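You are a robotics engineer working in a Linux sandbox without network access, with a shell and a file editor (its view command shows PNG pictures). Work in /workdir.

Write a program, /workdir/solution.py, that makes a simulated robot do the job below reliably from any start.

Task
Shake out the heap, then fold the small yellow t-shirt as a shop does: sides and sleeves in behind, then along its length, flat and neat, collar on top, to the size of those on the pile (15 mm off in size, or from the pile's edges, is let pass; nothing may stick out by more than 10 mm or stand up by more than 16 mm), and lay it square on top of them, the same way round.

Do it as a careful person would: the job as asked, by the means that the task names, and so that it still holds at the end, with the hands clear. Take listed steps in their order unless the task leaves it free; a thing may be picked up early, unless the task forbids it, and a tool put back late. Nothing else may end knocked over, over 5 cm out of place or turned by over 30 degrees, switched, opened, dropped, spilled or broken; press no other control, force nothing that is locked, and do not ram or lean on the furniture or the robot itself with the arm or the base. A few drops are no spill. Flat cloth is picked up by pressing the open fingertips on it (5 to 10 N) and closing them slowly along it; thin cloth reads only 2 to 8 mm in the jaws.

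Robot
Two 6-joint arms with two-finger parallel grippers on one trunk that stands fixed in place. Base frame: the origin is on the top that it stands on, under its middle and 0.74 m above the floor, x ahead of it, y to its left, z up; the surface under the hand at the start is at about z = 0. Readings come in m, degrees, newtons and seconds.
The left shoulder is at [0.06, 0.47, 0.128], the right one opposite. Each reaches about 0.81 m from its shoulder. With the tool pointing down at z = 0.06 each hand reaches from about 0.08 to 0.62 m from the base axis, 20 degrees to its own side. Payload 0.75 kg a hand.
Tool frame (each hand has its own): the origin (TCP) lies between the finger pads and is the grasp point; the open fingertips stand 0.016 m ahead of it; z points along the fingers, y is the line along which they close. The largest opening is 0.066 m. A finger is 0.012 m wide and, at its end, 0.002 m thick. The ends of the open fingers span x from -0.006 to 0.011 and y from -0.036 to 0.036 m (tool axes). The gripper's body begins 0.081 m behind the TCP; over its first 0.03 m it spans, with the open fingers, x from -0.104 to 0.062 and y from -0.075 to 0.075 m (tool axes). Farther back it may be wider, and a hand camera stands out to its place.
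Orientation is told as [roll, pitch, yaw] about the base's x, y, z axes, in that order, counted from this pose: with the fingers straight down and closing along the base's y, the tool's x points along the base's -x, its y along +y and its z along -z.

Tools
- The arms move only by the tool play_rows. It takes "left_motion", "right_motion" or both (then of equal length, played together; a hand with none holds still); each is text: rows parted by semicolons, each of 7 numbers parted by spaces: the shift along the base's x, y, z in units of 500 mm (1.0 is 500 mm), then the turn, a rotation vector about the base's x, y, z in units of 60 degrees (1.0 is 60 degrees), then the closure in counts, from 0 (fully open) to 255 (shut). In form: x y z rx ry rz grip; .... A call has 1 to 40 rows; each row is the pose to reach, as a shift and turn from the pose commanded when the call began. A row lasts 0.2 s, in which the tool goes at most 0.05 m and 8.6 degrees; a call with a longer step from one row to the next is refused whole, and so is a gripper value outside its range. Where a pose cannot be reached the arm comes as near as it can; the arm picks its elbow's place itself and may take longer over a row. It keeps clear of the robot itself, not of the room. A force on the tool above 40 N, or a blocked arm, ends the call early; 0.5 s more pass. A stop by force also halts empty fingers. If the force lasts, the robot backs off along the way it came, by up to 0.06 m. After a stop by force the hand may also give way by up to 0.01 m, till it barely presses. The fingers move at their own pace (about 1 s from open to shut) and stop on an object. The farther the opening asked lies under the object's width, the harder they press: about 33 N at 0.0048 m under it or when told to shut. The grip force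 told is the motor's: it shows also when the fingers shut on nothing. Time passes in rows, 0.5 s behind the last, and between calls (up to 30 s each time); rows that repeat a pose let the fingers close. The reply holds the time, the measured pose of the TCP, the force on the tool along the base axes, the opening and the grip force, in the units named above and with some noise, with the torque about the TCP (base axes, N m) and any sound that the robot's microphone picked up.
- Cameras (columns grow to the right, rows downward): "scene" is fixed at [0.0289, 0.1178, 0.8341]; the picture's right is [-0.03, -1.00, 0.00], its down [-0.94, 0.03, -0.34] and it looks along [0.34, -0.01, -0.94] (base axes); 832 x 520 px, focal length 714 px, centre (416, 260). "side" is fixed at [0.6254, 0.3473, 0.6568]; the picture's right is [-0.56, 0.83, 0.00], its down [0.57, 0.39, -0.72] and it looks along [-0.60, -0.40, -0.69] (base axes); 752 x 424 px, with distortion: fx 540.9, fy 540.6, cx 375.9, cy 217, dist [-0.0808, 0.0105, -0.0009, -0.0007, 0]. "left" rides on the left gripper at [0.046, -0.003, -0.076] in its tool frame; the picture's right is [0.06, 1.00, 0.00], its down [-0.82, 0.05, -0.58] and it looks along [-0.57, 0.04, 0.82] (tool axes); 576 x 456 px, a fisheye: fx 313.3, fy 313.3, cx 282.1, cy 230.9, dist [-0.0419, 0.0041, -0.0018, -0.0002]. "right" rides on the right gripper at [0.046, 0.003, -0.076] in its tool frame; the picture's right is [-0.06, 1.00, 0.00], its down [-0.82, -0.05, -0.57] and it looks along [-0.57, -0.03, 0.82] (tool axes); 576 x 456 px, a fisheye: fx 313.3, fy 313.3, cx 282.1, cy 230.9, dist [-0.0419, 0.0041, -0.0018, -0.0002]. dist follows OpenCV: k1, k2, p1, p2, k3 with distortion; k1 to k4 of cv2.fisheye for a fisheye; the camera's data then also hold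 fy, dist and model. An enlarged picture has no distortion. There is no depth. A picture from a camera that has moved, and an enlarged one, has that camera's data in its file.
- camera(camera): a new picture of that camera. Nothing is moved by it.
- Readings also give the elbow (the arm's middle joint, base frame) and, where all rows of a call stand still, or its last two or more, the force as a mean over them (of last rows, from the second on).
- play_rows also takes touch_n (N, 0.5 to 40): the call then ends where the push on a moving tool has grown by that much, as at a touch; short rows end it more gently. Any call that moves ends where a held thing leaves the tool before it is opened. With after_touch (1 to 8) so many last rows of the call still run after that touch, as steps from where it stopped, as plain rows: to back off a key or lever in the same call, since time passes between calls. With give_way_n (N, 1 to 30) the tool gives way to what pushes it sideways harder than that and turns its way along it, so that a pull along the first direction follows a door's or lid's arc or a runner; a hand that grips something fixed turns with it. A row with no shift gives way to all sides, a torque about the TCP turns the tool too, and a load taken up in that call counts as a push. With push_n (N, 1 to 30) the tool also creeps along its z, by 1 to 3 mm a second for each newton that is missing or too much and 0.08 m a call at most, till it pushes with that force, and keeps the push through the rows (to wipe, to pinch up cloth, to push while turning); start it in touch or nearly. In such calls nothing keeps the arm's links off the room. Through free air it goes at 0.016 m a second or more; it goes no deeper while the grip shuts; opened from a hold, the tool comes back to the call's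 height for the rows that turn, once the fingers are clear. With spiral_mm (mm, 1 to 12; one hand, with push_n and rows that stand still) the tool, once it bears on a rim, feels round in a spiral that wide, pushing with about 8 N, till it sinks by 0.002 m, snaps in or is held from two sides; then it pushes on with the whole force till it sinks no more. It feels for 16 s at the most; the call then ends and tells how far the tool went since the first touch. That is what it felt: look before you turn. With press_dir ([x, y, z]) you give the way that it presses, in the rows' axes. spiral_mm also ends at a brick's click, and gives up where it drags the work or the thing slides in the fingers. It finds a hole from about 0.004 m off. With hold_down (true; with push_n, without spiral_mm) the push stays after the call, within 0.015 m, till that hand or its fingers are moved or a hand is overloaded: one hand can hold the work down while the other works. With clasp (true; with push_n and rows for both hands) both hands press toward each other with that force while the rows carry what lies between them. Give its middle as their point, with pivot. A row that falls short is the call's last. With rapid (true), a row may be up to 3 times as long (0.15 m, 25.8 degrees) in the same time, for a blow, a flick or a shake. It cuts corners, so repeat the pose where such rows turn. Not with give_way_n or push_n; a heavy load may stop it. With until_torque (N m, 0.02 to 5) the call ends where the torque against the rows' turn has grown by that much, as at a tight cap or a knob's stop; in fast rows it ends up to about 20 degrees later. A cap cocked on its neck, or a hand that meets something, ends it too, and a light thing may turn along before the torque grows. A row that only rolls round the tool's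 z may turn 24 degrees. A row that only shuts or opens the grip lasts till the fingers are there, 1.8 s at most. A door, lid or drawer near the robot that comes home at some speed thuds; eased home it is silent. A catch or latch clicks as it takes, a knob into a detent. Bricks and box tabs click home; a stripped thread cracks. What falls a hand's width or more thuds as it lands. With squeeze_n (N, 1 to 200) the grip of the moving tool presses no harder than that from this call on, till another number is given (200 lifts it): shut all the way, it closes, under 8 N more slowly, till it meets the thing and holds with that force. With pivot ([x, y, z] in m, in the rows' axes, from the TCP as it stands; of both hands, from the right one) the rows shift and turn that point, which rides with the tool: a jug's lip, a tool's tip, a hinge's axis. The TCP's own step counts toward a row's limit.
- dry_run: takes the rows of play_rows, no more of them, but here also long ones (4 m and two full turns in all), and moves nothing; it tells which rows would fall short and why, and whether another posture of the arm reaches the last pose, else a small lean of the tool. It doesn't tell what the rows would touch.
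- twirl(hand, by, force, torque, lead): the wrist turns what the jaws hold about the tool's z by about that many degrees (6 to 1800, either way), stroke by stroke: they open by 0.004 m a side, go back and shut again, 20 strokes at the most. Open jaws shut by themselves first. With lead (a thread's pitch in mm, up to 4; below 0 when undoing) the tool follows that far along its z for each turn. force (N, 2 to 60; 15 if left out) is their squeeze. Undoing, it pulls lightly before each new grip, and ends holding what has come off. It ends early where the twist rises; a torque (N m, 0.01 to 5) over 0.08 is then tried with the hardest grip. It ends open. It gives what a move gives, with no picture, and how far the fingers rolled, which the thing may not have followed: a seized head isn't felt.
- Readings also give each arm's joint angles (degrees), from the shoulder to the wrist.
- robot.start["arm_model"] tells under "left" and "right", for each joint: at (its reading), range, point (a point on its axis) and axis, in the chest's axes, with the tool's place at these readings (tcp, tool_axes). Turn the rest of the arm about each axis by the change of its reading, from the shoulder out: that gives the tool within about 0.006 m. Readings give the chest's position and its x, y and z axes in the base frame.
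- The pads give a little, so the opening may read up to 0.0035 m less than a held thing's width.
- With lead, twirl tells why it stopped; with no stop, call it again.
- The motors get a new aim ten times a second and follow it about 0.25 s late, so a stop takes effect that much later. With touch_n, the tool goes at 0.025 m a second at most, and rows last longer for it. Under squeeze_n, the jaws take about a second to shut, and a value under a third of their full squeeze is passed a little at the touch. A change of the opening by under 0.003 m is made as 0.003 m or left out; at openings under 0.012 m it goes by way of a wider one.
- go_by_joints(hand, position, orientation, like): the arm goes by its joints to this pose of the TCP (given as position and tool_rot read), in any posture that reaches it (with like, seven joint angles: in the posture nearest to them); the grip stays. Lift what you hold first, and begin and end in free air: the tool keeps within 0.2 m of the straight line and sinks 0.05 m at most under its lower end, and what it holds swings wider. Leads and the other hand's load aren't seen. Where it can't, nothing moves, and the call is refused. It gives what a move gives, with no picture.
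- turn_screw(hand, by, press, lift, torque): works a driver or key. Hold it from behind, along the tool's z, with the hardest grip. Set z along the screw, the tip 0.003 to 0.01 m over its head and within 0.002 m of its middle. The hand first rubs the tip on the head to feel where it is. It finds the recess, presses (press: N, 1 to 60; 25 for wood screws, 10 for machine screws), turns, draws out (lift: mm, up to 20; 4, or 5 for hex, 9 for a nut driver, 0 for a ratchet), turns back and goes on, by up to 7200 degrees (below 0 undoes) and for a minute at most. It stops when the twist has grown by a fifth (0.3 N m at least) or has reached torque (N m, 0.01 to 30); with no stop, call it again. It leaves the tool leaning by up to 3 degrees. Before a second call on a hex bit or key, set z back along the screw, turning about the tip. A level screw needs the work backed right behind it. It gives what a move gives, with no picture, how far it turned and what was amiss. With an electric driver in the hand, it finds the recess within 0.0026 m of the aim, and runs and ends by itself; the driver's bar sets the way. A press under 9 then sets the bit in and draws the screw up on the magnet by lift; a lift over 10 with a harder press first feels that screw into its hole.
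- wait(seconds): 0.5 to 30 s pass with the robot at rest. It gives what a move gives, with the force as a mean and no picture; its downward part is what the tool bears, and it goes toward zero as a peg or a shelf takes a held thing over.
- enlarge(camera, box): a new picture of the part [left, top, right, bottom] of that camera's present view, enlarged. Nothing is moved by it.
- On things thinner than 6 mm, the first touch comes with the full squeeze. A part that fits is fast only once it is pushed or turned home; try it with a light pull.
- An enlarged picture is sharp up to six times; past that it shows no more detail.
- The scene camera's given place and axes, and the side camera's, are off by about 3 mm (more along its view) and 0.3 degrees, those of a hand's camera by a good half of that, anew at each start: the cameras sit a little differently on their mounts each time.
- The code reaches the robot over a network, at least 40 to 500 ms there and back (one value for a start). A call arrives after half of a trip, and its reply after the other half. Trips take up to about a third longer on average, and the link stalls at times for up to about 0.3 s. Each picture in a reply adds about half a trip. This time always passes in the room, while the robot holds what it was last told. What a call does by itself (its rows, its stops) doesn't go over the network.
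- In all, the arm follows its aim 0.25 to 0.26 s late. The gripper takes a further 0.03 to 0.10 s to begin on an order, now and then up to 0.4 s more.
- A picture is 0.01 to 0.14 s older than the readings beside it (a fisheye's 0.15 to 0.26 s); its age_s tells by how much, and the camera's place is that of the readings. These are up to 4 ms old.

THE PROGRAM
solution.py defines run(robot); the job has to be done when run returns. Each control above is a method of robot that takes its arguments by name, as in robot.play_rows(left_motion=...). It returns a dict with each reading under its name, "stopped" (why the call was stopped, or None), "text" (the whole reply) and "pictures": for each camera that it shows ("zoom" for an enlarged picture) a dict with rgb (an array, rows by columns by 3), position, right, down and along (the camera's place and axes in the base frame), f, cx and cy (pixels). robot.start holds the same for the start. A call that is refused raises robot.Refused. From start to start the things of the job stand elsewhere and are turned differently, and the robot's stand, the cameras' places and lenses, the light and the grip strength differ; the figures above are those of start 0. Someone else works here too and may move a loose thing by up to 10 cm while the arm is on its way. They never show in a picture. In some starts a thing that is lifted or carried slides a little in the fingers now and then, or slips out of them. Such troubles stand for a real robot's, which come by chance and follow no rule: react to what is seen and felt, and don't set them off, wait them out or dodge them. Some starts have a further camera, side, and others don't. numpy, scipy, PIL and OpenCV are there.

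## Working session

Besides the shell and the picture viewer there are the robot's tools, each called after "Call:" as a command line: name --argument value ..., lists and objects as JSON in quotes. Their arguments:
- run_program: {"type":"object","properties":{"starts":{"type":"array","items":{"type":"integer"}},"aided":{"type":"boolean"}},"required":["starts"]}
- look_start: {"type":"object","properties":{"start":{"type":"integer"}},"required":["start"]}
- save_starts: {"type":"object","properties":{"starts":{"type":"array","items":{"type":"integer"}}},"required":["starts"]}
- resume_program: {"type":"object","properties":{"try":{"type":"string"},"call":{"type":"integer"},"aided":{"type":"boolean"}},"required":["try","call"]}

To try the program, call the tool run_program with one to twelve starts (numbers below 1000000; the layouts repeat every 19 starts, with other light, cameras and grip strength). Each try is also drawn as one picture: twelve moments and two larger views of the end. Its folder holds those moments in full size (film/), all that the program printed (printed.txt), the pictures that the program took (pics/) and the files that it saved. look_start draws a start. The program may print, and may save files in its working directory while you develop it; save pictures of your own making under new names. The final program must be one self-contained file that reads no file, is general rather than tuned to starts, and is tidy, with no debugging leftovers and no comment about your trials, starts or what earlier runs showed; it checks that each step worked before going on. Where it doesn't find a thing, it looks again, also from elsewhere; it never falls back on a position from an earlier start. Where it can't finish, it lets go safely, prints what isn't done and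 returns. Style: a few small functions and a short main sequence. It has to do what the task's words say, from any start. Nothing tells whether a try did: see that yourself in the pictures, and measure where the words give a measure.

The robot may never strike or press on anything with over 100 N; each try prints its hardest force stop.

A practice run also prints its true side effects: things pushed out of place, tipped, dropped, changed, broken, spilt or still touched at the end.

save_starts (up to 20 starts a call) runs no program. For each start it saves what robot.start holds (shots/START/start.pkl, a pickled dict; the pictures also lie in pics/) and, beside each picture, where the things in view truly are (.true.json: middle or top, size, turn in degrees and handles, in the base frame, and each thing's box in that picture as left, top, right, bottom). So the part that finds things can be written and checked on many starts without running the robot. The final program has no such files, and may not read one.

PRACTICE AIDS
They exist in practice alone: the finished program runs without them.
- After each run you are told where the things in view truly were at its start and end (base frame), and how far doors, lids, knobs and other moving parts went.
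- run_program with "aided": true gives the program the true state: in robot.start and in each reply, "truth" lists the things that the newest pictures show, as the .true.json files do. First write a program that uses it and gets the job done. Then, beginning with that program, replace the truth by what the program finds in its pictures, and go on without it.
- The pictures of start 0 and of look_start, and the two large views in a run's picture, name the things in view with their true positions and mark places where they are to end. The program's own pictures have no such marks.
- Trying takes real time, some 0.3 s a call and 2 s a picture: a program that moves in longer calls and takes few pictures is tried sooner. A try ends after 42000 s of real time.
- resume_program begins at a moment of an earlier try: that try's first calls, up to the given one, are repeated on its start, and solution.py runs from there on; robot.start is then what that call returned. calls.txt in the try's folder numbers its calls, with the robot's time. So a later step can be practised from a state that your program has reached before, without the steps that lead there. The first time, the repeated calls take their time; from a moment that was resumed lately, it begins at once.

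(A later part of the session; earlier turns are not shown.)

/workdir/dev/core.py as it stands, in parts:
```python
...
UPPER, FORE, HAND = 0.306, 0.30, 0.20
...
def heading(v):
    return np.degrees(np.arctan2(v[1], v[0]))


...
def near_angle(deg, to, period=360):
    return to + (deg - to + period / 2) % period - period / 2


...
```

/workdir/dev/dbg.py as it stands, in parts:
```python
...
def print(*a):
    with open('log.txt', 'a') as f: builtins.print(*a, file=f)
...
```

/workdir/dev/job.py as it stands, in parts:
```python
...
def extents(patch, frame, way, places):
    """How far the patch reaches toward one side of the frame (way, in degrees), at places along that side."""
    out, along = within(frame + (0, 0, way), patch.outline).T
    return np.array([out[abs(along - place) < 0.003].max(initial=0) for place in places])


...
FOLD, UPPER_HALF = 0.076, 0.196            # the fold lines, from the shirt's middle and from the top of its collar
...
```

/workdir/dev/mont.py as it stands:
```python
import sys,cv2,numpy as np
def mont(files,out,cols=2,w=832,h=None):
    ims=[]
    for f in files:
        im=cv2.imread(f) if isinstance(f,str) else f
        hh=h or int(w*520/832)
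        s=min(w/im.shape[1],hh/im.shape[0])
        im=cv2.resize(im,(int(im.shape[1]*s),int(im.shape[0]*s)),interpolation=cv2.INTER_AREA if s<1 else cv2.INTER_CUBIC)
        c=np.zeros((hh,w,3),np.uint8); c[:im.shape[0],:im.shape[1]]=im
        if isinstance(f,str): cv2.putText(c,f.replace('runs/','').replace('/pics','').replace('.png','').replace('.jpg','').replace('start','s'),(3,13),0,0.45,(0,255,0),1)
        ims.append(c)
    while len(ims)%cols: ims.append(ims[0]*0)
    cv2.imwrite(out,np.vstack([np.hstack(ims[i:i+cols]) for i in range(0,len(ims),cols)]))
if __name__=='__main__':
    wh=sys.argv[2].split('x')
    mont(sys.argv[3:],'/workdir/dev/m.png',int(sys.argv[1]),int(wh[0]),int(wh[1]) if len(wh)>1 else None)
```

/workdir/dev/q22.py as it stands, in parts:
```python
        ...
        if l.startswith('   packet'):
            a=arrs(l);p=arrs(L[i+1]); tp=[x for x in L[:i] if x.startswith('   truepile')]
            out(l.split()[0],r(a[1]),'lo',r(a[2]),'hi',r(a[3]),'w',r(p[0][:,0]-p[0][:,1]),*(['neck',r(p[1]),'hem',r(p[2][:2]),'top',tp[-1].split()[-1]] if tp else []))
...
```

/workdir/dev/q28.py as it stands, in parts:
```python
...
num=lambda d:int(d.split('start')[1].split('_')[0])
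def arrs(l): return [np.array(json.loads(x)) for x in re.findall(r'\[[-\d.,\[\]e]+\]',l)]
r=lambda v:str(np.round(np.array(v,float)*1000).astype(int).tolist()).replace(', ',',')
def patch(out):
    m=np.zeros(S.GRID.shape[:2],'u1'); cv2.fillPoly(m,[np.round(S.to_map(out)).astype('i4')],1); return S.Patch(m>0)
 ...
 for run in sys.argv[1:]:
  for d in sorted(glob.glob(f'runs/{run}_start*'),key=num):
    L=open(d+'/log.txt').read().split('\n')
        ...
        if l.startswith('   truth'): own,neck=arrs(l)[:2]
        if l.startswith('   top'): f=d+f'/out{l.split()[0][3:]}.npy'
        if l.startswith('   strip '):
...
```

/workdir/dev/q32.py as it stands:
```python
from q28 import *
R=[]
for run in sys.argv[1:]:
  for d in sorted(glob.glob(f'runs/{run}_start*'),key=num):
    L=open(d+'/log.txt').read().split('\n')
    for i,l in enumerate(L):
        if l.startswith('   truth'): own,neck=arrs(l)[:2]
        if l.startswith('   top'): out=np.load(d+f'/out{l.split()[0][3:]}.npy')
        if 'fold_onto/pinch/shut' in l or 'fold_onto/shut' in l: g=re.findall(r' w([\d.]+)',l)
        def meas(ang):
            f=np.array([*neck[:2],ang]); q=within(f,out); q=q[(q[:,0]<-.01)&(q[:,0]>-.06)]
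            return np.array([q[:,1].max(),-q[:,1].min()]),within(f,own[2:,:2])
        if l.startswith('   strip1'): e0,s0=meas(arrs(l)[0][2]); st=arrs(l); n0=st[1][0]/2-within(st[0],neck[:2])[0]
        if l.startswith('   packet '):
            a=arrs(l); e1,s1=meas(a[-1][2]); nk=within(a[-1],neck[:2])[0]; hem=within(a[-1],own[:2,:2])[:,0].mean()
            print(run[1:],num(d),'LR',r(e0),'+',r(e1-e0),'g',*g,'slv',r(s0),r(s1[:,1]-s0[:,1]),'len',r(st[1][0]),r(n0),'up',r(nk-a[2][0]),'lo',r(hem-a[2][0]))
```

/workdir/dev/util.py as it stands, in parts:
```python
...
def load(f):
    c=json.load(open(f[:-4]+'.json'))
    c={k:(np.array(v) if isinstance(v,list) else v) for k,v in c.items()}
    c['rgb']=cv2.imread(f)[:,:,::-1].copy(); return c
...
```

Call:
run_program --starts '[3987,2106,1983,1900,3829,3929,5835,5969,6506,6782,7042,5701]' --aided true

```text
start 3987: the program ran to its end; ended at 331 s after 154 calls; force stops 1, the hardest at 43 N; side effects: prop pile was pushed out of place; picture: runs/027_start3987/film.png
truly, at the start (base frame, m): small yellow t-shirt middle [0.346, 0.108, 0.025], its own corners (two of the hem, then the upper outer ends) [[0.316, 0.096, 0.001], [0.286, 0.022, 0.002], [0.274, 0.07, 0.005], [0.394, 0.146, 0.008]], the middle of its top edge [0.237, 0.109, 0.002], 25% lying open; lens fluid bottle middle [0.345, -0.217, 0.037], turned -90.0 degrees; white dropper nozzle middle [0.275, -0.217, 0.014], turned 90.0 degrees; blue dropper cap middle [0.21, -0.217, 0.01], turned 90.0 degrees; folded green t-shirt middle [0.434, 0.466, 0.03], turned -114.0 degrees; folded orange t-shirt middle [0.437, 0.467, 0.01], turned -117.0 degrees; green tray middle [0.515, -0.31, 0.011], turned -90.0 degrees; red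 cloth middle [0.301, -0.399, 0.017], its own corners [[0.217, -0.335, 0.01], [0.269, -0.381, 0.001], [0.283, -0.527, 0.001], [0.404, -0.385, 0.001]], 29% lying open
truly, at the end (base frame, m): small yellow t-shirt middle [0.313, 0.271, 0.051], its own corners (two of the hem, then the upper outer ends) [[0.417, 0.278, 0.049], [0.393, 0.209, 0.047], [0.372, 0.32, 0.049], [0.335, 0.224, 0.054]], the middle of its top edge [0.409, 0.273, 0.052], 28% lying open; blue dropper cap middle [0.21, -0.217, 0.01], turned 90.0 degrees; white dropper nozzle middle [0.275, -0.217, 0.014], turned 90.0 degrees; folded green t-shirt middle [0.321, 0.266, 0.03], turned -96.0 degrees; red cloth middle [0.301, -0.399, 0.017], its own corners [[0.217, -0.335, 0.01], [0.269, -0.381, 0.001], [0.283, -0.527, 0.001], [0.404, -0.385, 0.001]], 29% lying open; lens fluid bottle middle [0.345, -0.217, 0.037], turned -90.0 degrees; folded orange t-shirt middle [0.322, 0.268, 0.01], turned -97.0 degrees; green tray middle [0.515, -0.31, 0.011], turned -90.0 degrees

start 2106: the program ran to its end; ended at 329 s after 162 calls; force stops 0; side effects: none; picture: runs/027_start2106/film.png
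truly, at the start (base frame, m): small yellow t-shirt middle [0.346, 0.108, 0.025], its own corners (two of the hem, then the upper outer ends) [[0.316, 0.096, 0.001], [0.286, 0.022, 0.002], [0.274, 0.07, 0.005], [0.394, 0.145, 0.008]], the middle of its top edge [0.237, 0.109, 0.002], 25% lying open; lens fluid bottle middle [0.345, -0.217, 0.037], turned -90.0 degrees; white dropper nozzle middle [0.275, -0.217, 0.014], turned 90.0 degrees; blue dropper cap middle [0.21, -0.217, 0.01], turned 90.0 degrees; green tray middle [0.515, -0.31, 0.011], turned -90.0 degrees; folded green t-shirt middle [0.434, 0.465, 0.03], turned -114.0 degrees; red cloth middle [0.301, -0.399, 0.017], its own corners [[0.217, -0.335, 0.01], [0.269, -0.381, 0.001], [0.283, -0.527, 0.001], [0.403, -0.385, 0.001]], 29% lying open; folded orange t-shirt middle [0.437, 0.467, 0.01], turned -117.0 degrees
truly, at the end (base frame, m): small yellow t-shirt middle [0.456, 0.458, 0.052], its own corners (two of the hem, then the upper outer ends) [[0.561, 0.437, 0.046], [0.498, 0.378, 0.048], [0.512, 0.447, 0.049], [0.461, 0.397, 0.057]], the middle of its top edge [0.538, 0.415, 0.043], 29% lying open; blue dropper cap middle [0.21, -0.217, 0.01], turned 90.0 degrees; white dropper nozzle middle [0.275, -0.217, 0.014], turned 90.0 degrees; red cloth middle [0.301, -0.399, 0.017], its own corners [[0.217, -0.335, 0.01], [0.269, -0.381, 0.001], [0.283, -0.527, 0.001], [0.403, -0.385, 0.001]], 29% lying open; lens fluid bottle middle [0.345, -0.217, 0.037], turned -90.0 degrees; green tray middle [0.515, -0.31, 0.011], turned -90.0 degrees

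start 1983: the program ran to its end; ended at 317 s after 150 calls; force stops 0; side effects: none; picture: runs/027_start1983/film.png
truly, at the start (base frame, m): small yellow t-shirt middle [0.337, 0.096, 0.023], its own corners (two of the hem, then the upper outer ends) [[0.302, 0.012, 0.002], [0.391, 0.035, 0.015], [0.441, 0.091, 0.01], [0.234, 0.125, 0.001]], the middle of its top edge [0.426, 0.164, 0.013], 24% lying open; lens fluid bottle middle [0.345, -0.217, 0.037], turned -90.0 degrees; white dropper nozzle middle [0.275, -0.217, 0.014], turned 90.0 degrees; blue dropper cap middle [0.21, -0.217, 0.01], turned 90.0 degrees; folded green t-shirt middle [0.415, 0.385, 0.03], turned -104.0 degrees; folded orange t-shirt middle [0.42, 0.389, 0.01], turned -106.0 degrees; green tray middle [0.515, -0.31, 0.011], turned -90.0 degrees
truly, at the end (base frame, m): small yellow t-shirt middle [0.412, 0.375, 0.055], its own corners (two of the hem, then the upper outer ends) [[0.509, 0.361, 0.044], [0.473, 0.322, 0.05], [0.451, 0.336, 0.059], [0.472, 0.368, 0.048]], the middle of its top edge [0.492, 0.308, 0.047], 28% lying open; blue dropper cap middle [0.21, -0.217, 0.01], turned 90.0 degrees; white dropper nozzle middle [0.275, -0.217, 0.014], turned 90.0 degrees; lens fluid bottle middle [0.345, -0.217, 0.037], turned -90.0 degrees; red cloth middle [0.301, -0.399, 0.017], its own corners [[0.217, -0.335, 0.01], [0.269, -0.381, 0.001], [0.283, -0.527, 0.001], [0.404, -0.385, 0.001]], 29% lying open; green tray middle [0.515, -0.31, 0.011], turned -90.0 degrees; folded green t-shirt middle [0.432, 0.379, 0.03], turned -114.0 degrees; folded orange t-shirt middle [0.431, 0.382, 0.01], turned -114.0 degrees

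start 1900: the program ran to its end; ended at 305 s after 109 calls; force stops 0; side effects: none; picture: runs/027_start1900/film.png
truly, at the start (base frame, m): small yellow t-shirt middle [0.334, 0.095, 0.023], its own corners (two of the hem, then the upper outer ends) [[0.269, 0.031, 0.002], [0.36, 0.019, 0.014], [0.426, 0.051, 0.01], [0.25, 0.163, 0.001]], the middle of its top edge [0.441, 0.124, 0.013], 24% lying open; lens fluid bottle middle [0.345, -0.217, 0.037], turned -90.0 degrees; white dropper nozzle middle [0.275, -0.217, 0.014], turned 90.0 degrees; blue dropper cap middle [0.21, -0.217, 0.01], turned 90.0 degrees; folded green t-shirt middle [0.339, 0.412, 0.03], turned -125.0 degrees; folded orange t-shirt middle [0.34, 0.416, 0.01], turned -128.0 degrees; green tray middle [0.515, -0.31, 0.011], turned -90.0 degrees; red cloth middle [0.301, -0.399, 0.017], its own corners [[0.217, -0.335, 0.01], [0.269, -0.381, 0.001], [0.283, -0.527, 0.001], [0.403, -0.385, 0.001]], 29% lying open
truly, at the end (base frame, m): small yellow t-shirt middle [0.326, 0.044, 0.007], its own corners (two of the hem, then the upper outer ends) [[0.121, 0.166, 0.002], [0.146, -0.045, 0.002], [0.412, -0.078, 0.01], [0.394, 0.203, 0.001]], the middle of its top edge [0.493, 0.048, 0.01], 85% lying open; folded green t-shirt middle [0.339, 0.412, 0.03], turned -125.0 degrees; blue dropper cap middle [0.21, -0.217, 0.01], turned 90.0 degrees; folded orange t-shirt middle [0.34, 0.416, 0.01], turned -128.0 degrees; white dropper nozzle middle [0.275, -0.217, 0.014], turned 90.0 degrees; lens fluid bottle middle [0.345, -0.217, 0.037], turned -90.0 degrees; red cloth middle [0.301, -0.399, 0.017], its own corners [[0.217, -0.335, 0.01], [0.269, -0.381, 0.001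], [0.283, -0.527, 0.001], [0.403, -0.385, 0.001]], 29% lying open; green tray middle [0.515, -0.31, 0.011], turned -90.0 degrees

start 3829: the program ran to its end; ended at 321 s after 150 calls; force stops 0; side effects: none; picture: runs/027_start3829/film.png
truly, at the start (base frame, m): small yellow t-shirt middle [0.345, 0.106, 0.023], its own corners (two of the hem, then the upper outer ends) [[0.421, 0.056, 0.002], [0.414, 0.148, 0.015], [0.369, 0.206, 0.01], [0.296, 0.01, 0.001]], the middle of its top edge [0.294, 0.205, 0.013], 24% lying open; lens fluid bottle middle [0.345, -0.217, 0.037], turned -90.0 degrees; white dropper nozzle middle [0.275, -0.217, 0.014], turned 90.0 degrees; blue dropper cap middle [0.21, -0.217, 0.01], turned 90.0 degrees; folded green t-shirt middle [0.396, 0.43, 0.03], turned -60.0 degrees; folded orange t-shirt middle [0.397, 0.437, 0.01], turned -62.0 degrees; green tray middle [0.515, -0.31, 0.011], turned -90.0 degrees; red cloth middle [0.301, -0.399, 0.017], its own corners [[0.217, -0.335, 0.01], [0.269, -0.381, 0.001], [0.283, -0.527, 0.001], [0.404, -0.385, 0.001]], 29% lying open
truly, at the end (base frame, m): small yellow t-shirt middle [0.386, 0.432, 0.054], its own corners (two of the hem, then the upper outer ends) [[0.471, 0.503, 0.052], [0.473, 0.444, 0.051], [0.425, 0.467, 0.06], [0.437, 0.395, 0.057]], the middle of its top edge [0.477, 0.461, 0.049], 26% lying open; blue dropper cap middle [0.21, -0.217, 0.01], turned 90.0 degrees; white dropper nozzle middle [0.275, -0.217, 0.014], turned 90.0 degrees; red cloth middle [0.301, -0.399, 0.017], its own corners [[0.217, -0.335, 0.01], [0.269, -0.381, 0.001], [0.283, -0.527, 0.001], [0.404, -0.385, 0.001]], 29% lying open; lens fluid bottle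 middle [0.345, -0.217, 0.037], turned -90.0 degrees; green tray middle [0.515, -0.31, 0.011], turned -90.0 degrees; folded green t-shirt middle [0.404, 0.43, 0.03], turned -69.0 degrees; folded orange t-shirt middle [0.402, 0.439, 0.01], turned -71.0 degrees; nylon glide ring middle [0.12, -0.645, 0.006], turned 90.0 degrees

start 3929: the program ran to its end; ended at 394 s after 163 calls; force stops 0; side effects: none; picture: runs/027_start3929/film.png
truly, at the start (base frame, m): small yellow t-shirt middle [0.338, 0.114, 0.023], its own corners (two of the hem, then the upper outer ends) [[0.414, 0.165, 0.002], [0.327, 0.194, 0.014], [0.255, 0.176, 0.01], [0.407, 0.032, 0.001]], the middle of its top edge [0.227, 0.106, 0.013], 24% lying open; lens fluid bottle middle [0.345, -0.217, 0.037], turned -90.0 degrees; white dropper nozzle middle [0.275, -0.217, 0.014], turned 90.0 degrees; folded green t-shirt middle [0.385, 0.462, 0.03], turned -105.0 degrees; blue dropper cap middle [0.21, -0.217, 0.01], turned 90.0 degrees; folded orange t-shirt middle [0.389, 0.466, 0.01], turned -107.0 degrees; green tray middle [0.515, -0.31, 0.011], turned -90.0 degrees; red cloth middle [0.301, -0.399, 0.017], its own corners [[0.217, -0.335, 0.01], [0.269, -0.381, 0.001], [0.283, -0.527, 0.001], [0.404, -0.385, 0.001]], 29% lying open
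truly, at the end (base frame, m): small yellow t-shirt middle [0.36, 0.456, 0.053], its own corners (two of the hem, then the upper outer ends) [[0.445, 0.425, 0.046], [0.418, 0.408, 0.053], [0.435, 0.454, 0.052], [0.401, 0.402, 0.06]], the middle of its top edge [0.456, 0.439, 0.05], 27% lying open; blue dropper cap middle [0.21, -0.217, 0.01], turned 90.0 degrees; white dropper nozzle middle [0.275, -0.217, 0.014], turned 90.0 degrees; red cloth middle [0.301, -0.399, 0.017], its own corners [[0.217, -0.335, 0.01], [0.269, -0.381, 0.001], [0.283, -0.527, 0.001], [0.404, -0.385, 0.001]], 29% lying open; lens fluid bottle middle [0.345, -0.217, 0.037], turned -90.0 degrees; green tray middle [0.515, -0.31, 0.011], turned -90.0 degrees; folded green t-shirt middle [0.371, 0.465, 0.03], turned -114.0 degrees; folded orange t-shirt middle [0.369, 0.466, 0.01], turned -116.0 degrees

start 5835: the program ran to its end; ended at 360 s after 168 calls; force stops 0; side effects: none; picture: runs/027_start5835/film.png
truly, at the start (base frame, m): small yellow t-shirt middle [0.345, 0.106, 0.023], its own corners (two of the hem, then the upper outer ends) [[0.421, 0.055, 0.002], [0.414, 0.147, 0.014], [0.37, 0.206, 0.01], [0.296, 0.01, 0.001]], the middle of its top edge [0.294, 0.205, 0.013], 24% lying open; lens fluid bottle middle [0.345, -0.217, 0.037], turned -90.0 degrees; white dropper nozzle middle [0.275, -0.217, 0.014], turned 90.0 degrees; blue dropper cap middle [0.21, -0.217, 0.01], turned 90.0 degrees; folded green t-shirt middle [0.373, 0.451, 0.03], turned -103.0 degrees; folded orange t-shirt middle [0.377, 0.454, 0.01], turned -105.0 degrees; green tray middle [0.515, -0.31, 0.011], turned -90.0 degrees; red cloth middle [0.301, -0.399, 0.017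], its own corners [[0.217, -0.335, 0.01], [0.269, -0.381, 0.001], [0.283, -0.527, 0.001], [0.403, -0.385, 0.001]], 29% lying open
truly, at the end (base frame, m): small yellow t-shirt middle [0.359, 0.45, 0.051], its own corners (two of the hem, then the upper outer ends) [[0.453, 0.472, 0.047], [0.39, 0.339, 0.05], [0.431, 0.427, 0.044], [0.397, 0.412, 0.05]], the middle of its top edge [0.466, 0.451, 0.042], 31% lying open; blue dropper cap middle [0.21, -0.217, 0.01], turned 90.0 degrees; white dropper nozzle middle [0.275, -0.217, 0.014], turned 90.0 degrees; red cloth middle [0.301, -0.399, 0.017], its own corners [[0.217, -0.335, 0.01], [0.269, -0.381, 0.001], [0.283, -0.527, 0.001], [0.403, -0.385, 0.001]], 29% lying open; lens fluid bottle middle [0.345, -0.217, 0.037], turned -90.0 degrees; green tray middle [0.515, -0.31, 0.011], turned -90.0 degrees; folded green t-shirt middle [0.365, 0.447, 0.03], turned -106.0 degrees; folded orange t-shirt middle [0.366, 0.449, 0.01], turned -108.0 degrees

start 5969: the program ran to its end; ended at 363 s after 159 calls; force stops 0; side effects: none; picture: runs/027_start5969/film.png
truly, at the start (base frame, m): small yellow t-shirt middle [0.335, 0.115, 0.023], its own corners (two of the hem, then the upper outer ends) [[0.392, 0.186, 0.002], [0.3, 0.187, 0.015], [0.238, 0.148, 0.01], [0.426, 0.058, 0.001]], the middle of its top edge [0.232, 0.073, 0.013], 24% lying open; lens fluid bottle middle [0.345, -0.217, 0.037], turned -90.0 degrees; white dropper nozzle middle [0.275, -0.217, 0.014], turned 90.0 degrees; blue dropper cap middle [0.21, -0.217, 0.01], turned 90.0 degrees; folded green t-shirt middle [0.324, 0.409, 0.03], turned -105.0 degrees; folded orange t-shirt middle [0.328, 0.412,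 0.01], turned -108.0 degrees; green tray middle [0.515, -0.31, 0.011], turned -90.0 degrees; red cloth middle [0.301, -0.399, 0.017], its own corners [[0.217, -0.335, 0.01], [0.269, -0.381, 0.001], [0.283, -0.527, 0.001], [0.403, -0.385, 0.001]], 29% lying open
truly, at the end (base frame, m): small yellow t-shirt middle [0.323, 0.422, 0.052], its own corners (two of the hem, then the upper outer ends) [[0.413, 0.452, 0.049], [0.385, 0.368, 0.046], [0.397, 0.443, 0.049], [0.375, 0.397, 0.054]], the middle of its top edge [0.421, 0.396, 0.042], 29% lying open; blue dropper cap middle [0.21, -0.217, 0.01], turned 90.0 degrees; white dropper nozzle middle [0.275, -0.217, 0.014], turned 90.0 degrees; red cloth middle [0.301, -0.399, 0.017], its own corners [[0.217, -0.335, 0.01], [0.269, -0.381, 0.001], [0.283, -0.527, 0.001], [0.403, -0.385, 0.001]], 29% lying open; lens fluid bottle middle [0.345, -0.217, 0.037], turned -90.0 degrees; folded green t-shirt middle [0.333, 0.415, 0.03], turned -99.0 degrees; folded orange t-shirt middle [0.337, 0.416, 0.01], turned -99.0 degrees; green tray middle [0.515, -0.31, 0.011], turned -90.0 degrees

start 6506: the program ran to its end; ended at 272 s after 138 calls; force stops 0; side effects: none; picture: runs/027_start6506/film.png
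truly, at the start (base frame, m): small yellow t-shirt middle [0.33, 0.115, 0.025], its own corners (two of the hem, then the upper outer ends) [[0.347, 0.089, 0.001], [0.426, 0.074, 0.002], [0.382, 0.052, 0.005], [0.283, 0.154, 0.008]], the middle of its top edge [0.352, 0.009, 0.002], 25% lying open; folded green t-shirt middle [0.417, 0.479, 0.03], turned -89.0 degrees; lens fluid bottle middle [0.345, -0.217, 0.037], turned -90.0 degrees; white dropper nozzle middle [0.275, -0.217, 0.014], turned 90.0 degrees; folded orange t-shirt middle [0.423, 0.485, 0.01], turned -92.0 degrees; blue dropper cap middle [0.21, -0.217, 0.01], turned 90.0 degrees
truly, at the end (base frame, m): small yellow t-shirt middle [0.418, 0.476, 0.054], its own corners (two of the hem, then the upper outer ends) [[0.525, 0.5, 0.048], [0.473, 0.425, 0.044], [0.452, 0.491, 0.06], [0.434, 0.481, 0.058]], the middle of its top edge [0.52, 0.481, 0.046], 26% lying open; blue dropper cap middle [0.21, -0.217, 0.01], turned 90.0 degrees; white dropper nozzle middle [0.275, -0.217, 0.014], turned 90.0 degrees; lens fluid bottle middle [0.345, -0.217, 0.037], turned -90.0 degrees; red cloth middle [0.301, -0.399, 0.017], its own corners [[0.217, -0.335, 0.01], [0.269, -0.381, 0.001], [0.283, -0.527, 0.001], [0.403, -0.385, 0.001]], 29% lying open; green tray middle [0.515, -0.31, 0.011], turned -90.0 degrees; folded green t-shirt middle [0.435, 0.477, 0.03], turned -97.0 degrees; folded orange t-shirt middle [0.433, 0.479, 0.01], turned -98.0 degrees

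start 6782: the program ran to its end; ended at 318 s after 163 calls; force stops 0; side effects: none; picture: runs/027_start6782/film.png
truly, at the start (base frame, m): small yellow t-shirt middle [0.342, 0.096, 0.025], its own corners (two of the hem, then the upper outer ends) [[0.32, 0.119, 0.001], [0.24, 0.121, 0.002], [0.28, 0.15, 0.005], [0.394, 0.065, 0.008]], the middle of its top edge [0.303, 0.197, 0.002], 25% lying open; folded green t-shirt middle [0.339, 0.39, 0.03], turned -105.0 degrees; lens fluid bottle middle [0.345, -0.217, 0.037], turned -90.0 degrees; folded orange t-shirt middle [0.343, 0.393, 0.01], turned -107.0 degrees; white dropper nozzle middle [0.275, -0.217, 0.014], turned 90.0 degrees; blue dropper cap middle [0.21, -0.217, 0.01], turned 90.0 degrees; green tray middle [0.515, -0.31, 0.011], turned -90.0 degrees; red cloth middle [0.301, -0.399, 0.017], its own corners [[0.217, -0.335, 0.01], [0.269, -0.381, 0.001], [0.283, -0.527, 0.001], [0.403, -0.385, 0.001]], 29% lying open
truly, at the end (base frame, m): small yellow t-shirt middle [0.315, 0.399, 0.053], its own corners (two of the hem, then the upper outer ends) [[0.417, 0.451, 0.048], [0.394, 0.369, 0.047], [0.37, 0.402, 0.048], [0.373, 0.361, 0.06]], the middle of its top edge [0.397, 0.346, 0.046], 27% lying open; blue dropper cap middle [0.21, -0.217, 0.01], turned 90.0 degrees; white dropper nozzle middle [0.275, -0.217, 0.014], turned 90.0 degrees; lens fluid bottle middle [0.345, -0.217, 0.037], turned -90.0 degrees; red cloth middle [0.301, -0.399, 0.017], its own corners [[0.217, -0.335, 0.01], [0.269, -0.381, 0.001], [0.283, -0.527, 0.001], [0.403, -0.385, 0.001]], 29% lying open; folded green t-shirt middle [0.326, 0.397, 0.03], turned -107.0 degrees; folded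 orange t-shirt middle [0.328, 0.399, 0.01], turned -109.0 degrees; green tray middle [0.515, -0.31, 0.011], turned -90.0 degrees

start 7042: the program ran to its end; ended at 374 s after 149 calls; force stops 0; side effects: none; picture: runs/027_start7042/film.png
truly, at the start (base frame, m): small yellow t-shirt middle [0.329, 0.098, 0.023], its own corners (two of the hem, then the upper outer ends) [[0.239, 0.079, 0.002], [0.31, 0.019, 0.014], [0.383, 0.01, 0.01], [0.294, 0.199, 0.001]], the middle of its top edge [0.435, 0.064, 0.013], 24% lying open; folded green t-shirt middle [0.322, 0.454, 0.03], turned -95.0 degrees; folded orange t-shirt middle [0.327, 0.458, 0.01], turned -97.0 degrees; lens fluid bottle middle [0.345, -0.217, 0.037], turned -90.0 degrees; white dropper nozzle middle [0.275, -0.217, 0.014], turned 90.0 degrees; blue dropper cap middle [0.21, -0.217, 0.01], turned 90.0 degrees; green tray middle [0.515, -0.31, 0.011], turned -90.0 degrees; red cloth middle [0.301, -0.399, 0.017], its own corners [[0.217, -0.335, 0.01], [0.269, -0.381, 0.001], [0.283, -0.527, 0.001], [0.404, -0.385, 0.001]], 29% lying open
truly, at the end (base frame, m): small yellow t-shirt middle [0.315, 0.474, 0.051], its own corners (two of the hem, then the upper outer ends) [[0.408, 0.577, 0.048], [0.394, 0.436, 0.05], [0.361, 0.502, 0.054], [0.373, 0.466, 0.053]], the middle of its top edge [0.406, 0.429, 0.043], 30% lying open; blue dropper cap middle [0.21, -0.217, 0.01], turned 90.0 degrees; white dropper nozzle middle [0.275, -0.217, 0.014], turned 90.0 degrees; red cloth middle [0.301, -0.399, 0.017], its own corners [[0.217, -0.335, 0.01], [0.269, -0.381, 0.001], [0.283, -0.527, 0.001], [0.404, -0.385, 0.001]], 29% lying open; lens fluid bottle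 middle [0.345, -0.217, 0.037], turned -90.0 degrees; folded green t-shirt middle [0.324, 0.475, 0.03], turned -98.0 degrees; folded orange t-shirt middle [0.328, 0.474, 0.01], turned -99.0 degrees; green tray middle [0.515, -0.31, 0.011], turned -90.0 degrees; nylon glide ring middle [0.12, -0.645, 0.006], turned 90.0 degrees

start 5701: the program ran to its end; ended at 323 s after 159 calls; force stops 0; side effects: none; picture: runs/027_start5701/film.png
truly, at the start (base frame, m): small yellow t-shirt middle [0.339, 0.095, 0.025], its own corners (two of the hem, then the upper outer ends) [[0.325, 0.123, 0.001], [0.249, 0.149, 0.002], [0.296, 0.164, 0.005], [0.379, 0.049, 0.008]], the middle of its top edge [0.332, 0.203, 0.002], 25% lying open; lens fluid bottle middle [0.345, -0.217, 0.037], turned -90.0 degrees; folded green t-shirt middle [0.355, 0.475, 0.03], turned -114.0 degrees; white dropper nozzle middle [0.275, -0.217, 0.014], turned 90.0 degrees; blue dropper cap middle [0.21, -0.217, 0.01], turned 90.0 degrees; folded orange t-shirt middle [0.358, 0.477, 0.01], turned -116.0 degrees; green tray middle [0.515, -0.31, 0.011], turned -90.0 degrees; red cloth middle [0.301, -0.399, 0.017], its own corners [[0.217, -0.335, 0.01], [0.269, -0.381, 0.001], [0.283, -0.527, 0.001], [0.404, -0.385, 0.001]], 29% lying open
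truly, at the end (base frame, m): small yellow t-shirt middle [0.341, 0.486, 0.051], its own corners (two of the hem, then the upper outer ends) [[0.463, 0.509, 0.054], [0.4, 0.408, 0.049], [0.405, 0.466, 0.046], [0.36, 0.451, 0.052]], the middle of its top edge [0.427, 0.447, 0.047], 30% lying open; blue dropper cap middle [0.21, -0.217, 0.01], turned 90.0 degrees; white dropper nozzle middle [0.275, -0.217, 0.014], turned 90.0 degrees; red cloth middle [0.301, -0.399, 0.017], its own corners [[0.217, -0.335, 0.01], [0.269, -0.381, 0.001], [0.283, -0.527, 0.001], [0.404, -0.385, 0.001]], 29% lying open; lens fluid bottle middle [0.345, -0.217, 0.037], turned -90.0 degrees; green tray middle [0.515, -0.31, 0.011], turned -90.0 degrees; folded green t-shirt middle [0.355, 0.49, 0.03], turned -125.0 degrees; folded orange t-shirt middle [0.351, 0.489, 0.01], turned -125.0 degrees
```

```bash
cd /workdir; python3 dev/q22.py 027 | grep -v FACE | cut -c1-230; grep "sighted\|lopsided" runs/027*/log.txt | sed 's/runs.027_start//; s/.log.txt://' | tr '\n' ' '; echo; python3 dev/q33.py 027; python3 dev/q32.py 027; python3 dev/q30.py 027 | cut -c1-100
```

```text
== 1900 [0]
  305s 09     CAPPED
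== 1983 [0]
  148s 05  strip 0.007 [396,159] [153,154,156] w [157,154,156,155,154] neck -22 own [33,-27,10,-9]
  267s 11 [94,-98,77][99,-88,87] packet [207,186] lo [-116,-93] hi [96,94] w [181,178,168] neck [86,-42] hem [[80,13],[63,-37]] top 0.079
       FAILED folded
== 2106 [0]
  164s 06  strip 0.005 [391,158] [152,154,156] w [153,153,155,155,154] neck 7 own [23,-26,24,-48]
  280s 12 [94,-105,78][101,-92,91] packet [208,191] lo [-108,-92] hi [101,99] w [189,173,164] neck [84,12] hem [[92,42],[71,-40]] top 0.068
== 3829 [0]
  149s 05  strip 0.016 [396,156] [144,152,156] w [144,147,153,155,154] neck 6 own [16,-26,42,-33]
  271s 11 [108,-105,71][101,-88,92] packet [206,185] lo [-117,-88] hi [98,95] w [172,173,155] neck [75,4] hem [[83,45],[64,-11]] top 0.072
       FAILED folded
== 3929 [0]
  199s 06  strip 0.008 [411,151] [142,145,150] w [148,142,145,145,150] neck 10 own [10,-21,43,-23]
  336s 12 [100,-73,99][101,-90,90] packet [207,182] lo [-105,-89] hi [104,95] w [180,171,150] neck [92,15] hem [[88,-2],[69,-29]] top 0.071
== 3987 [0]
  173s 06  strip 0.004 [395,150] [143,146,150] w [150,146,148,147,145] neck 5 own [18,-5,70,-32]
  299s 12 [102,-108,79][102,-100,94] packet [200,198] lo [-109,-99] hi [97,99] w [195,189,165] neck [77,18] hem [[85,23],[69,-48]] top 0.068
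       FAILED folded
  326s 13  Not done: stopped in row 5 (left hand): the force on the tool passed its limit at 43 N (th
== 5701 [0]
  166s 06  strip 0.005 [394,173] [157,160,167] w [171,162,160,158,158] neck -5 own [46,-5,40,-36]
  286s 12 [111,-92,102][104,-103,96] packet [203,203] lo [-110,-101] hi [102,101] w [199,190,167] neck [89,2] hem [[85,73],[86,-46]] top 0.082
       FAILED folded
== 5835 [0]
  138s 05  strip 0.004 [389,163] [146,156,161] w [162,157,160,156,143] neck 13 own [14,-53,22,-25]
  262s 11 [101,-103,87][102,-103,94] packet [210,202] lo [-107,-102] hi [103,100] w [198,194,165] neck [96,33] hem [[79,48],[60,-91]] top 0.069
       FAILED folded
== 5969 [0]
  187s 06  strip 0.002 [390,157] [141,146,152] w [156,150,146,145,142] neck -14 own [26,-20,50,-15]
  320s 12 [99,-107,76][97,-92,94] packet [208,190] lo [-109,-92] hi [100,98] w [189,177,160] neck [93,-6] hem [[74,48],[62,-39]] top 0.072
== 6506 [0]
  130s 05  strip 0.012 [393,169] [145,153,168] w [151,146,148,157,170] neck 11 own [39,-25,-5,-1]
  227s 10 [99,-88,79] packet [208,172] lo [-116,-86] hi [95,85] w [171,164,152] neck [84,22] hem [[87,42],[45,-40]] top 0.076
       FAILED folded
== 6782 [0]
  170s 06  strip 0.003 [390,154] [143,147,150] w [150,147,145,147,146] neck -19 own [26,-7,-2,-18]
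  283s 12 [88,-90,95][97,-102,86] packet [203,192] lo [-109,-97] hi [95,95] w [192,177,155] neck [84,-31] hem [[76,75],[75,-10]] top 0.072
== 7042 [0]
  210s 06  strip 0.006 [387,167] [155,157,161] w [166,159,155,158,157] neck -21 own [44,-10,-7,-23]
  331s 11  packet [206,222] lo [-109,-110] hi [101,113] w [221,189,160] neck [84,-43] hem [[67,102],[70,-39]] top 0.074
       FAILED folded
1983   lopsided -0.022 1983   sighted left [0.002,0.005] 0.816 1983   sighted right [0.008,-0.008] 0.861 2106   lopsided 0.006 2106   sighted left [0.007,0.004] 0.836 2106   sighted right [0.02,-0.006] 0.831 3829   lopsided 0.004 3829   sighted left [0.003,0.001] 0.823 3829   sighted right [0.0,-0.009] 0.825 3929   lopsided 0.004 3929   sighted left [-0.007,-0.002] 0.782 3929   sighted right [0.001,-0.012] 0.843 3987   lopsided 0.004 3987   sighted left [0.01,0.002] 0.835 3987   sighted right [0.022,-0.008] 0.848 5701   lopsided -0.002 5701   sighted left [-0.006,0.005] 0.831 5701   sighted right [0.006,-0.001] 0.864 5835   lopsided 0.016 5835   sighted left [0.004,0.001] 0.833 5835   sighted right [0.016,-0.006] 0.848 5969   lopsided -0.012 5969   sighted left [0.006,0.003] 0.839 5969   sighted right [0.015,-0.005] 0.854 6506   lopsided 0.002 6506   sighted left [-0.009,-0.002] 0.797 6506   sighted right [-0.05,-0.05] 0.0 6782   lopsided -0.018 6782   sighted left [0.003,0.003] 0.855 6782   sighted right [-0.004,-0.003] 0.799 7042   lopsided -0.012 7042   sighted left [0.01,0.009] 0.862 7042   sighted right [-0.002,0.002] 0.828 
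27 1983 skew 7 neck -28 hem -21 n0 -21 w0 162 W [186,207] dx 8 [33 -3] 2.6 roll 0 -1 [20,34,-12] [15,35,-4] [13,31,12] [11,30,-15]
27 2106 skew 4 neck -4 hem 0 n0 10 w0 158 W [191,208] dx 14 [36  7] 0.0 roll -4 0 [27,28,-3] [20,30,17] [22,28,15] [18,32,-1]
27 3829 skew 23 neck -12 hem 11 n0 3 w0 155 W [185,206] dx -6 [34 -4] 0.3 roll 2 -1 [10,34,-9] [0,36,-2] [6,33,16] [1,34,-19]
27 3929 skew -14 neck 18 hem 4 n0 9 w0 147 W [182,207] dx 8 [33 -1] 0.0 roll 1 0 [20,30,-10] [16,29,16] [16,31,4] [15,33,-19]
27 3987 skew -26 neck 0 hem -25 n0 7 w0 154 W [198,200] dx 19 [35  6] 0.0 roll -4 1 [22,32,5] [20,29,14] [20,33,14] [20,29,-7]
27 5701 skew -10 neck 21 hem 11 n0 -4 w0 168 W [203,203] dx 13 [31  7] -0.2 roll -2 3 [26,27,-1] [20,29,24] [20,31,12] [18,33,-8]
27 5835 skew -23 neck 13 hem -10 n0 15 w0 165 W [202,210] dx 11 [32  7] 0.7 roll 1 3 [20,30,1] [17,29,21] [18,32,13] [20,31,-2]
27 5969 skew -5 neck 1 hem -3 n0 -15 w0 153 W [190,208] dx 13 [33  2] 3.6 roll -2 -3 [17,31,-8] [19,34,-3] [18,34,2] [15,31,4]
27 6506 skew -16 neck 9 hem -6 n0 10 w0 153 W [172,208] dx 8 [32  6] 0.2 roll 0 -1 [21,31,0] [24,31,20] [15,31,12] [12,33,-9]
27 6782 skew 35 neck -10 hem 26 n0 -19 w0 149 W [192,203] dx -5 [31 -4] 2.0 roll 2 -2 [3,36,-14] [4,39,-7] [-1,37,13] [-4,36,-16]
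27 7042 skew 41 neck -22 hem 19 n0 -20 w0 159 W [222,206] dx -7 [32 -7] -3.2 roll 1 0 [2,39,-11] [-2,37,-3] [-4,35,14] [-4,37,-23]
27 1983 LR [102,59] + [34,-8] g 6.5 7.0 slv [[-74,35],[-89,16]] [-27,31] len 394 13 up 201 lo 187
27 2106 LR [69,89] + [18,15] g 6.5 5.4 slv [[-75,14],[-78,-60]] [-2,3] len 385 16 up 192 lo 189
27 3829 LR [66,84] + [25,8] g 6.4 6.1 slv [[-77,35],[-92,-39]] [-10,-7] len 390 18 up 192 lo 191
27 3929 LR [67,81] + [13,22] g 7.2 6.1 slv [[-54,32],[-75,-34]] [-26,-22] len 405 9 up 196 lo 183
27 3987 LR [71,83] + [10,34] g 6.5 6.1 slv [[-67,65],[-92,-39]] [-22,-17] len 391 23 up 186 lo 186
27 5701 LR [91,82] + [8,21] g 5.7 7.2 slv [[-69,43],[-96,-34]] [-39,2] len 388 9 up 199 lo 195
27 5835 LR [68,97] + [-2,39] g 6.6 7.7 slv [[-75,11],[-74,-38]] [-44,-20] len 381 11 up 203 lo 176
27 5969 LR [94,64] + [10,21] g 5.8 6.1 slv [[-80,63],[-82,-3]] [-20,-3] len 384 10 up 202 lo 177
27 6506 LR [56,97] + [7,11] g 7.1 5.1 slv [[-91,-16],[-103,-13]] [16,1] len 388 6 up 200 lo 182
27 6782 LR [97,59] + [29,7] g 6.2 6.2 slv [[-89,15],[-57,-2]] [32,10] len 385 15 up 193 lo 184
27 7042 LR [106,65] + [50,2] g 6.7 5.5 slv [[-78,14],[-72,-3]] [52,34] len 384 16 up 193 lo 178
027 1983 far-neck 10 hem-neck [-6,-23] [] 0.079
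027 2106 far-neck 17 hem-neck [8,-13] [(48, 1.8), (62, 9.4), (66, 1.4)] 0.068
027 3829 far-neck 23 hem-neck [9,-10] [(58, 1.8), (72, 9.7)] 0.072
027 3929 far-neck 12 hem-neck [-4,-23] [(54, 1.5), (68, 10.1)] 0.071
027 3987 far-neck 20 hem-neck [8,-9] [(68, 7.7)] 0.068
027 5701 far-neck 13 hem-neck [-3,-3] [(36, 2.9), (40, 1.4), (60, 2.8), (76, 6.8)] 0.082
027 5835 far-neck 7 hem-neck [-17,-36] [(46, 1.4), (60, 12.0)] 0.069
027 5969 far-neck 7 hem-neck [-19,-31] [(60, 9.8)] 0.072
027 6506 far-neck 11 hem-neck [3,-38] [(64, 7.3)] 0.076
027 6782 far-neck 11 hem-neck [-8,-9] [(46, 3.1), (60, 10.8)] 0.072
027 7042 far-neck 17 hem-neck [-17,-14] [(68, 7.6)] 0.074
```

View /workdir/dev/m.png

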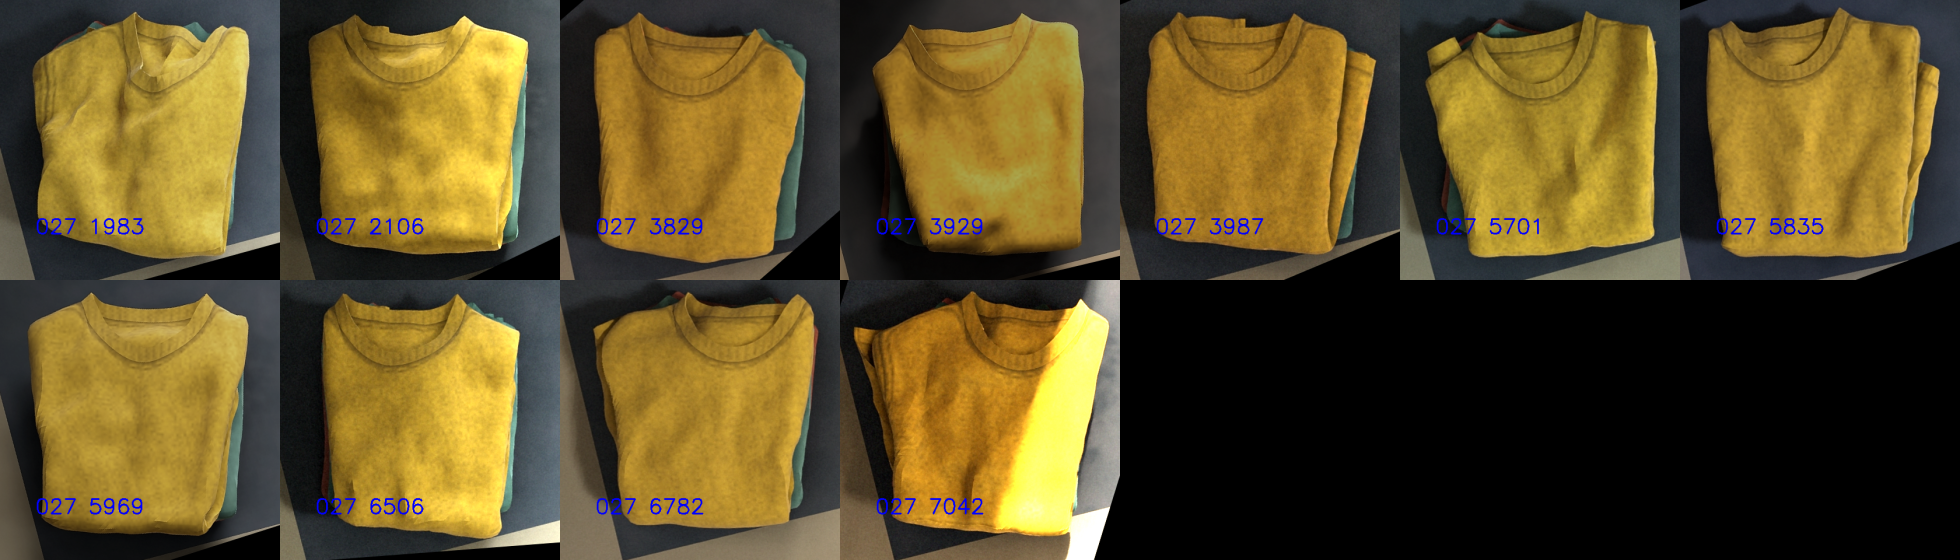

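```bash
cd /workdir
grep -B6 "!!.*force on the tool" runs/027_start3987/log.txt | cut -c1-200; grep "fit \|rope\|^[A-Z]" runs/027_start1900/log.txt | cut -c1-130; cat > dev/q36.py <<'E'
from q28 import *
for run in sys.argv[1:]:
  for d in sorted(glob.glob(f'runs/{run}_start*'),key=num):
    L=open(d+'/log.txt').read().split('\n')
    for i,l in enumerate(L):
        if l.startswith('   truepile'): tp=arrs(l)
        if l.startswith('   top'): out=np.load(d+f'/out{l.split()[0][3:]}.npy')
        if l.startswith('   packet '):
            a=arrs(l); P=patch(out); pile=a[-1]; u=np.linspace(-.055,.055,12)
            sl=[np.degrees(np.polyfit(u,S.extents(P,pile,w,u),1)[0]) for w in (180,90,-90)]
            B=tp[-1]; e=np.diff(np.vstack([B,B[:1]]),axis=0)[:2]; e=e[np.argsort(-abs(e[:,0]))]
            print(run,num(d),'rot',round(a[0][2]-pile[2]),'near',round(-sl[0]),'sides',round(-(sl[1]+sl[2])/2),'pile',round(pile[2]),round(tp[0][2]),'size',r(a[1]),'box',r(np.hypot(*e.T)),round(S.near_angle(S.heading(e[0]),0,180)),r(B.mean(0)),'mid',r((a[2]+a[3])/2))
E
python3 dev/q36.py 025 026 027; python3 dev/mont.py 7 260x250 runs/027_start1900/top*.jpg runs/027_start6506/tip*.png runs/027_start3987/top1[23].jpg
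```

```text
   truth [[0.404,0.287,0.049],[0.383,0.218,0.047],[0.358,0.328,0.049],[0.324,0.23,0.054]] neck [0.397,0.283,0.052] open 0.28 top 0.068
   truepile [0.31,0.272,-4.0] under [0.004,0.001] BOX [[-0.102,-0.065],[0.059,-0.1],[0.096,0.066],[-0.088,0.082]] top 0.068
   top13 (call 142) scene
   pile scene [0.32,0.279,-3.892] [1.0,0.667,0.857] 0.033
   return [0.32,0.279,-3.892] [0.441,0.467,-24.243] -28.351 0.056 0.216
#143 318.0s/3061 return_pile/push_pile | l [191,287,12] e[0,1,1] F[0,-1,4] w65.9
#144 319.8s/3072 return_pile/push_pile | l [248,284,170] e[-27,1,-161] F[2,-2,-1] w65.9 !! stopped in row 5 (left hand): the force on the tool passed its limit at 43 N (the readings are from after the
   fit [0.363,0.175,66.429] [0.882,0.222,0.0,0.0,0.0] [0.582,-0.053,-17.172] [0.429,0.333] 0.03
   rope 0.199
   rope 0.352
   fit [0.375,0.15,146.54] [0.853,0.611,0.267,0.361,0.0] [0.702,-0.074,-37.806] [0.393,0.625] 0.062
   fit [0.437,0.244,106.215] [1.0,0.722,0.5,0.389,0.375] [0.607,-0.103,-49.448] [0.429,0.75] 0.087
   fit [0.629,0.107,6.959] [0.0,0.333,0.233,1.0,1.0] [0.63,0.106,6.543] [1.0,1.0] 0.096
   fit [0.519,0.048,1.061] [1.0,0.778,0.5,0.917,0.875] [0.513,0.041,-0.042] [0.893,0.958] 0.118
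   fit [0.677,0.068,-4.029] [0.0,0.0,0.433,0.833,0.833] [0.68,0.074,-3.041] [0.929,0.917] 0.085
   fit [0.519,0.051,0.459] [1.0,1.0,0.133,0.639,0.875] [0.514,0.053,0.509] [0.571,0.875] 0.109
025 2084 rot 1 near 1 sides -2 pile -1 -1 size [200,171] box [172,132] -7 [-10,0] mid [-2,3]
025 2106 rot 4 near 4 sides 3 pile -1 -1 size [211,170] box [192,136] 2 [-9,-4] mid [-5,2]
025 3829 rot -2 near 3 sides -6 pile 2 1 size [198,182] box [140,172] -7 [-8,0] mid [-6,1]
025 3909 rot 0 near -1 sides -2 pile 0 0 size [202,188] box [171,147] -8 [-1,5] mid [2,5]
025 3929 rot -3 near -1 sides -3 pile 1 0 size [203,163] box [180,149] -4 [-15,3] mid [-10,4]
025 3987 rot 4 near 1 sides 1 pile 1 0 size [203,180] box [194,153] 3 [5,-1] mid [3,3]
026 5701 rot 3 near 4 sides 5 pile -1 -3 size [209,202] box [192,153] -1 [-13,-7] mid [-1,1]
026 5701 rot 7 near 3 sides 3 pile -3 -4 size [209,208] box [184,153] 3 [-14,-8] mid [-2,-4]
026 5835 rot -1 near 0 sides 2 pile 1 1 size [212,192] box [185,134] -5 [-12,-5] mid [-5,6]
026 5835 rot -3 near 0 sides -2 pile 0 1 size [209,178] box [180,165] -6 [-11,-1] mid [-4,1]
026 5969 rot -3 near -1 sides 5 pile 0 0 size [210,217] box [177,207] -4 [-12,-9] mid [-2,-1]
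026 5969 rot 1 near 1 sides -4 pile 0 0 size [205,212] box [183,154] -9 [-10,3] mid [-2,-3]
026 6103 rot -5 near 0 sides -8 pile 0 1 size [218,185] box [185,184] -12 [-19,7] mid [-5,1]
026 6237 rot 2 near 5 sides 2 pile 2 1 size [210,178] box [178,137] -2 [-7,-12] mid [-4,-1]
026 6237 rot -2 near 2 sides -2 pile 2 2 size [212,193] box [182,144] -5 [-14,-8] mid [-9,2]
026 6371 rot -3 near 3 sides -6 pile 0 1 size [228,192] box [181,165] -12 [-15,2] mid [-7,-1]
026 6371 rot 0 near -1 sides -1 pile 0 0 size [228,188] box [198,134] -10 [-10,5] mid [-3,2]
026 6506 rot 2 near -1 sides -1 pile 0 1 size [214,174] box [185,149] -1 [-9,5] mid [-8,2]
026 6506 rot -4 near -5 sides -8 pile -1 0 size [207,192] box [178,190] -14 [-16,3] mid [-10,-3]
026 6640 rot 4 near 5 sides 3 pile 3 1 size [209,195] box [171,145] 1 [-11,-4] mid [-4,4]
026 6640 rot 8 near 5 sides 4 pile 2 0 size [210,184] box [170,144] 2 [-14,-4] mid [-5,3]
026 6782 rot -1 near -2 sides -7 pile 1 0 size [222,192] box [212,173] -6 [-14,10] mid [-9,-2]
026 6782 rot -4 near -3 sides -2 pile 0 0 size [213,199] box [191,189] -8 [-15,4] mid [-8,1]
026 7042 rot 3 near 0 sides -6 pile -1 -2 size [208,196] box [189,158] -7 [-18,0] mid [-6,-5]
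026 7180 rot -5 near 0 sides -4 pile 0 1 size [222,193] box [190,151] -11 [-12,6] mid [-6,2]
026 7180 rot 0 near -3 sides -1 pile 1 2 size [214,202] box [186,151] -9 [-14,-5] mid [-10,-6]
027 1983 rot -7 near -7 sides -2 pile -15 -15 size [207,186] box [189,181] -5 [-15,2] mid [-10,1]
027 2106 rot -1 near -2 sides -1 pile -15 -16 size [208,191] box [178,186] -8 [-8,4] mid [-3,4]
027 3829 rot -8 near -1 sides -3 pile -12 -13 size [206,185] box [162,161] -4 [-13,5] mid [-10,4]
027 3929 rot 5 near -3 sides 8 pile -14 -15 size [207,182] box [185,174] 2 [-12,-10] mid [-1,3]
027 3987 rot -3 near -5 sides -5 pile -15 -15 size [200,198] box [166,170] -12 [-8,-4] mid [-6,0]
027 5701 rot 8 near 5 sides 6 pile -15 -17 size [203,203] box [177,193] 3 [-10,-10] mid [-4,0]
027 5835 rot 0 near 0 sides -3 pile -12 -13 size [210,202] box [190,176] -2 [-5,4] mid [-2,-1]
027 5969 rot 0 near -1 sides -2 pile -15 -14 size [208,190] box [194,188] -11 [-13,10] mid [-4,3]
027 6506 rot -5 near -5 sides -1 pile -15 -14 size [208,172] box [171,152] -5 [-11,-8] mid [-11,0]
027 6782 rot -1 near -1 sides 0 pile -14 -15 size [203,192] box [189,181] -2 [-14,-2] mid [-7,-1]
027 7042 rot -3 near -3 sides 2 pile -14 -15 size [206,222] box [184,218] -10 [-12,1] mid [-4,2]
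```

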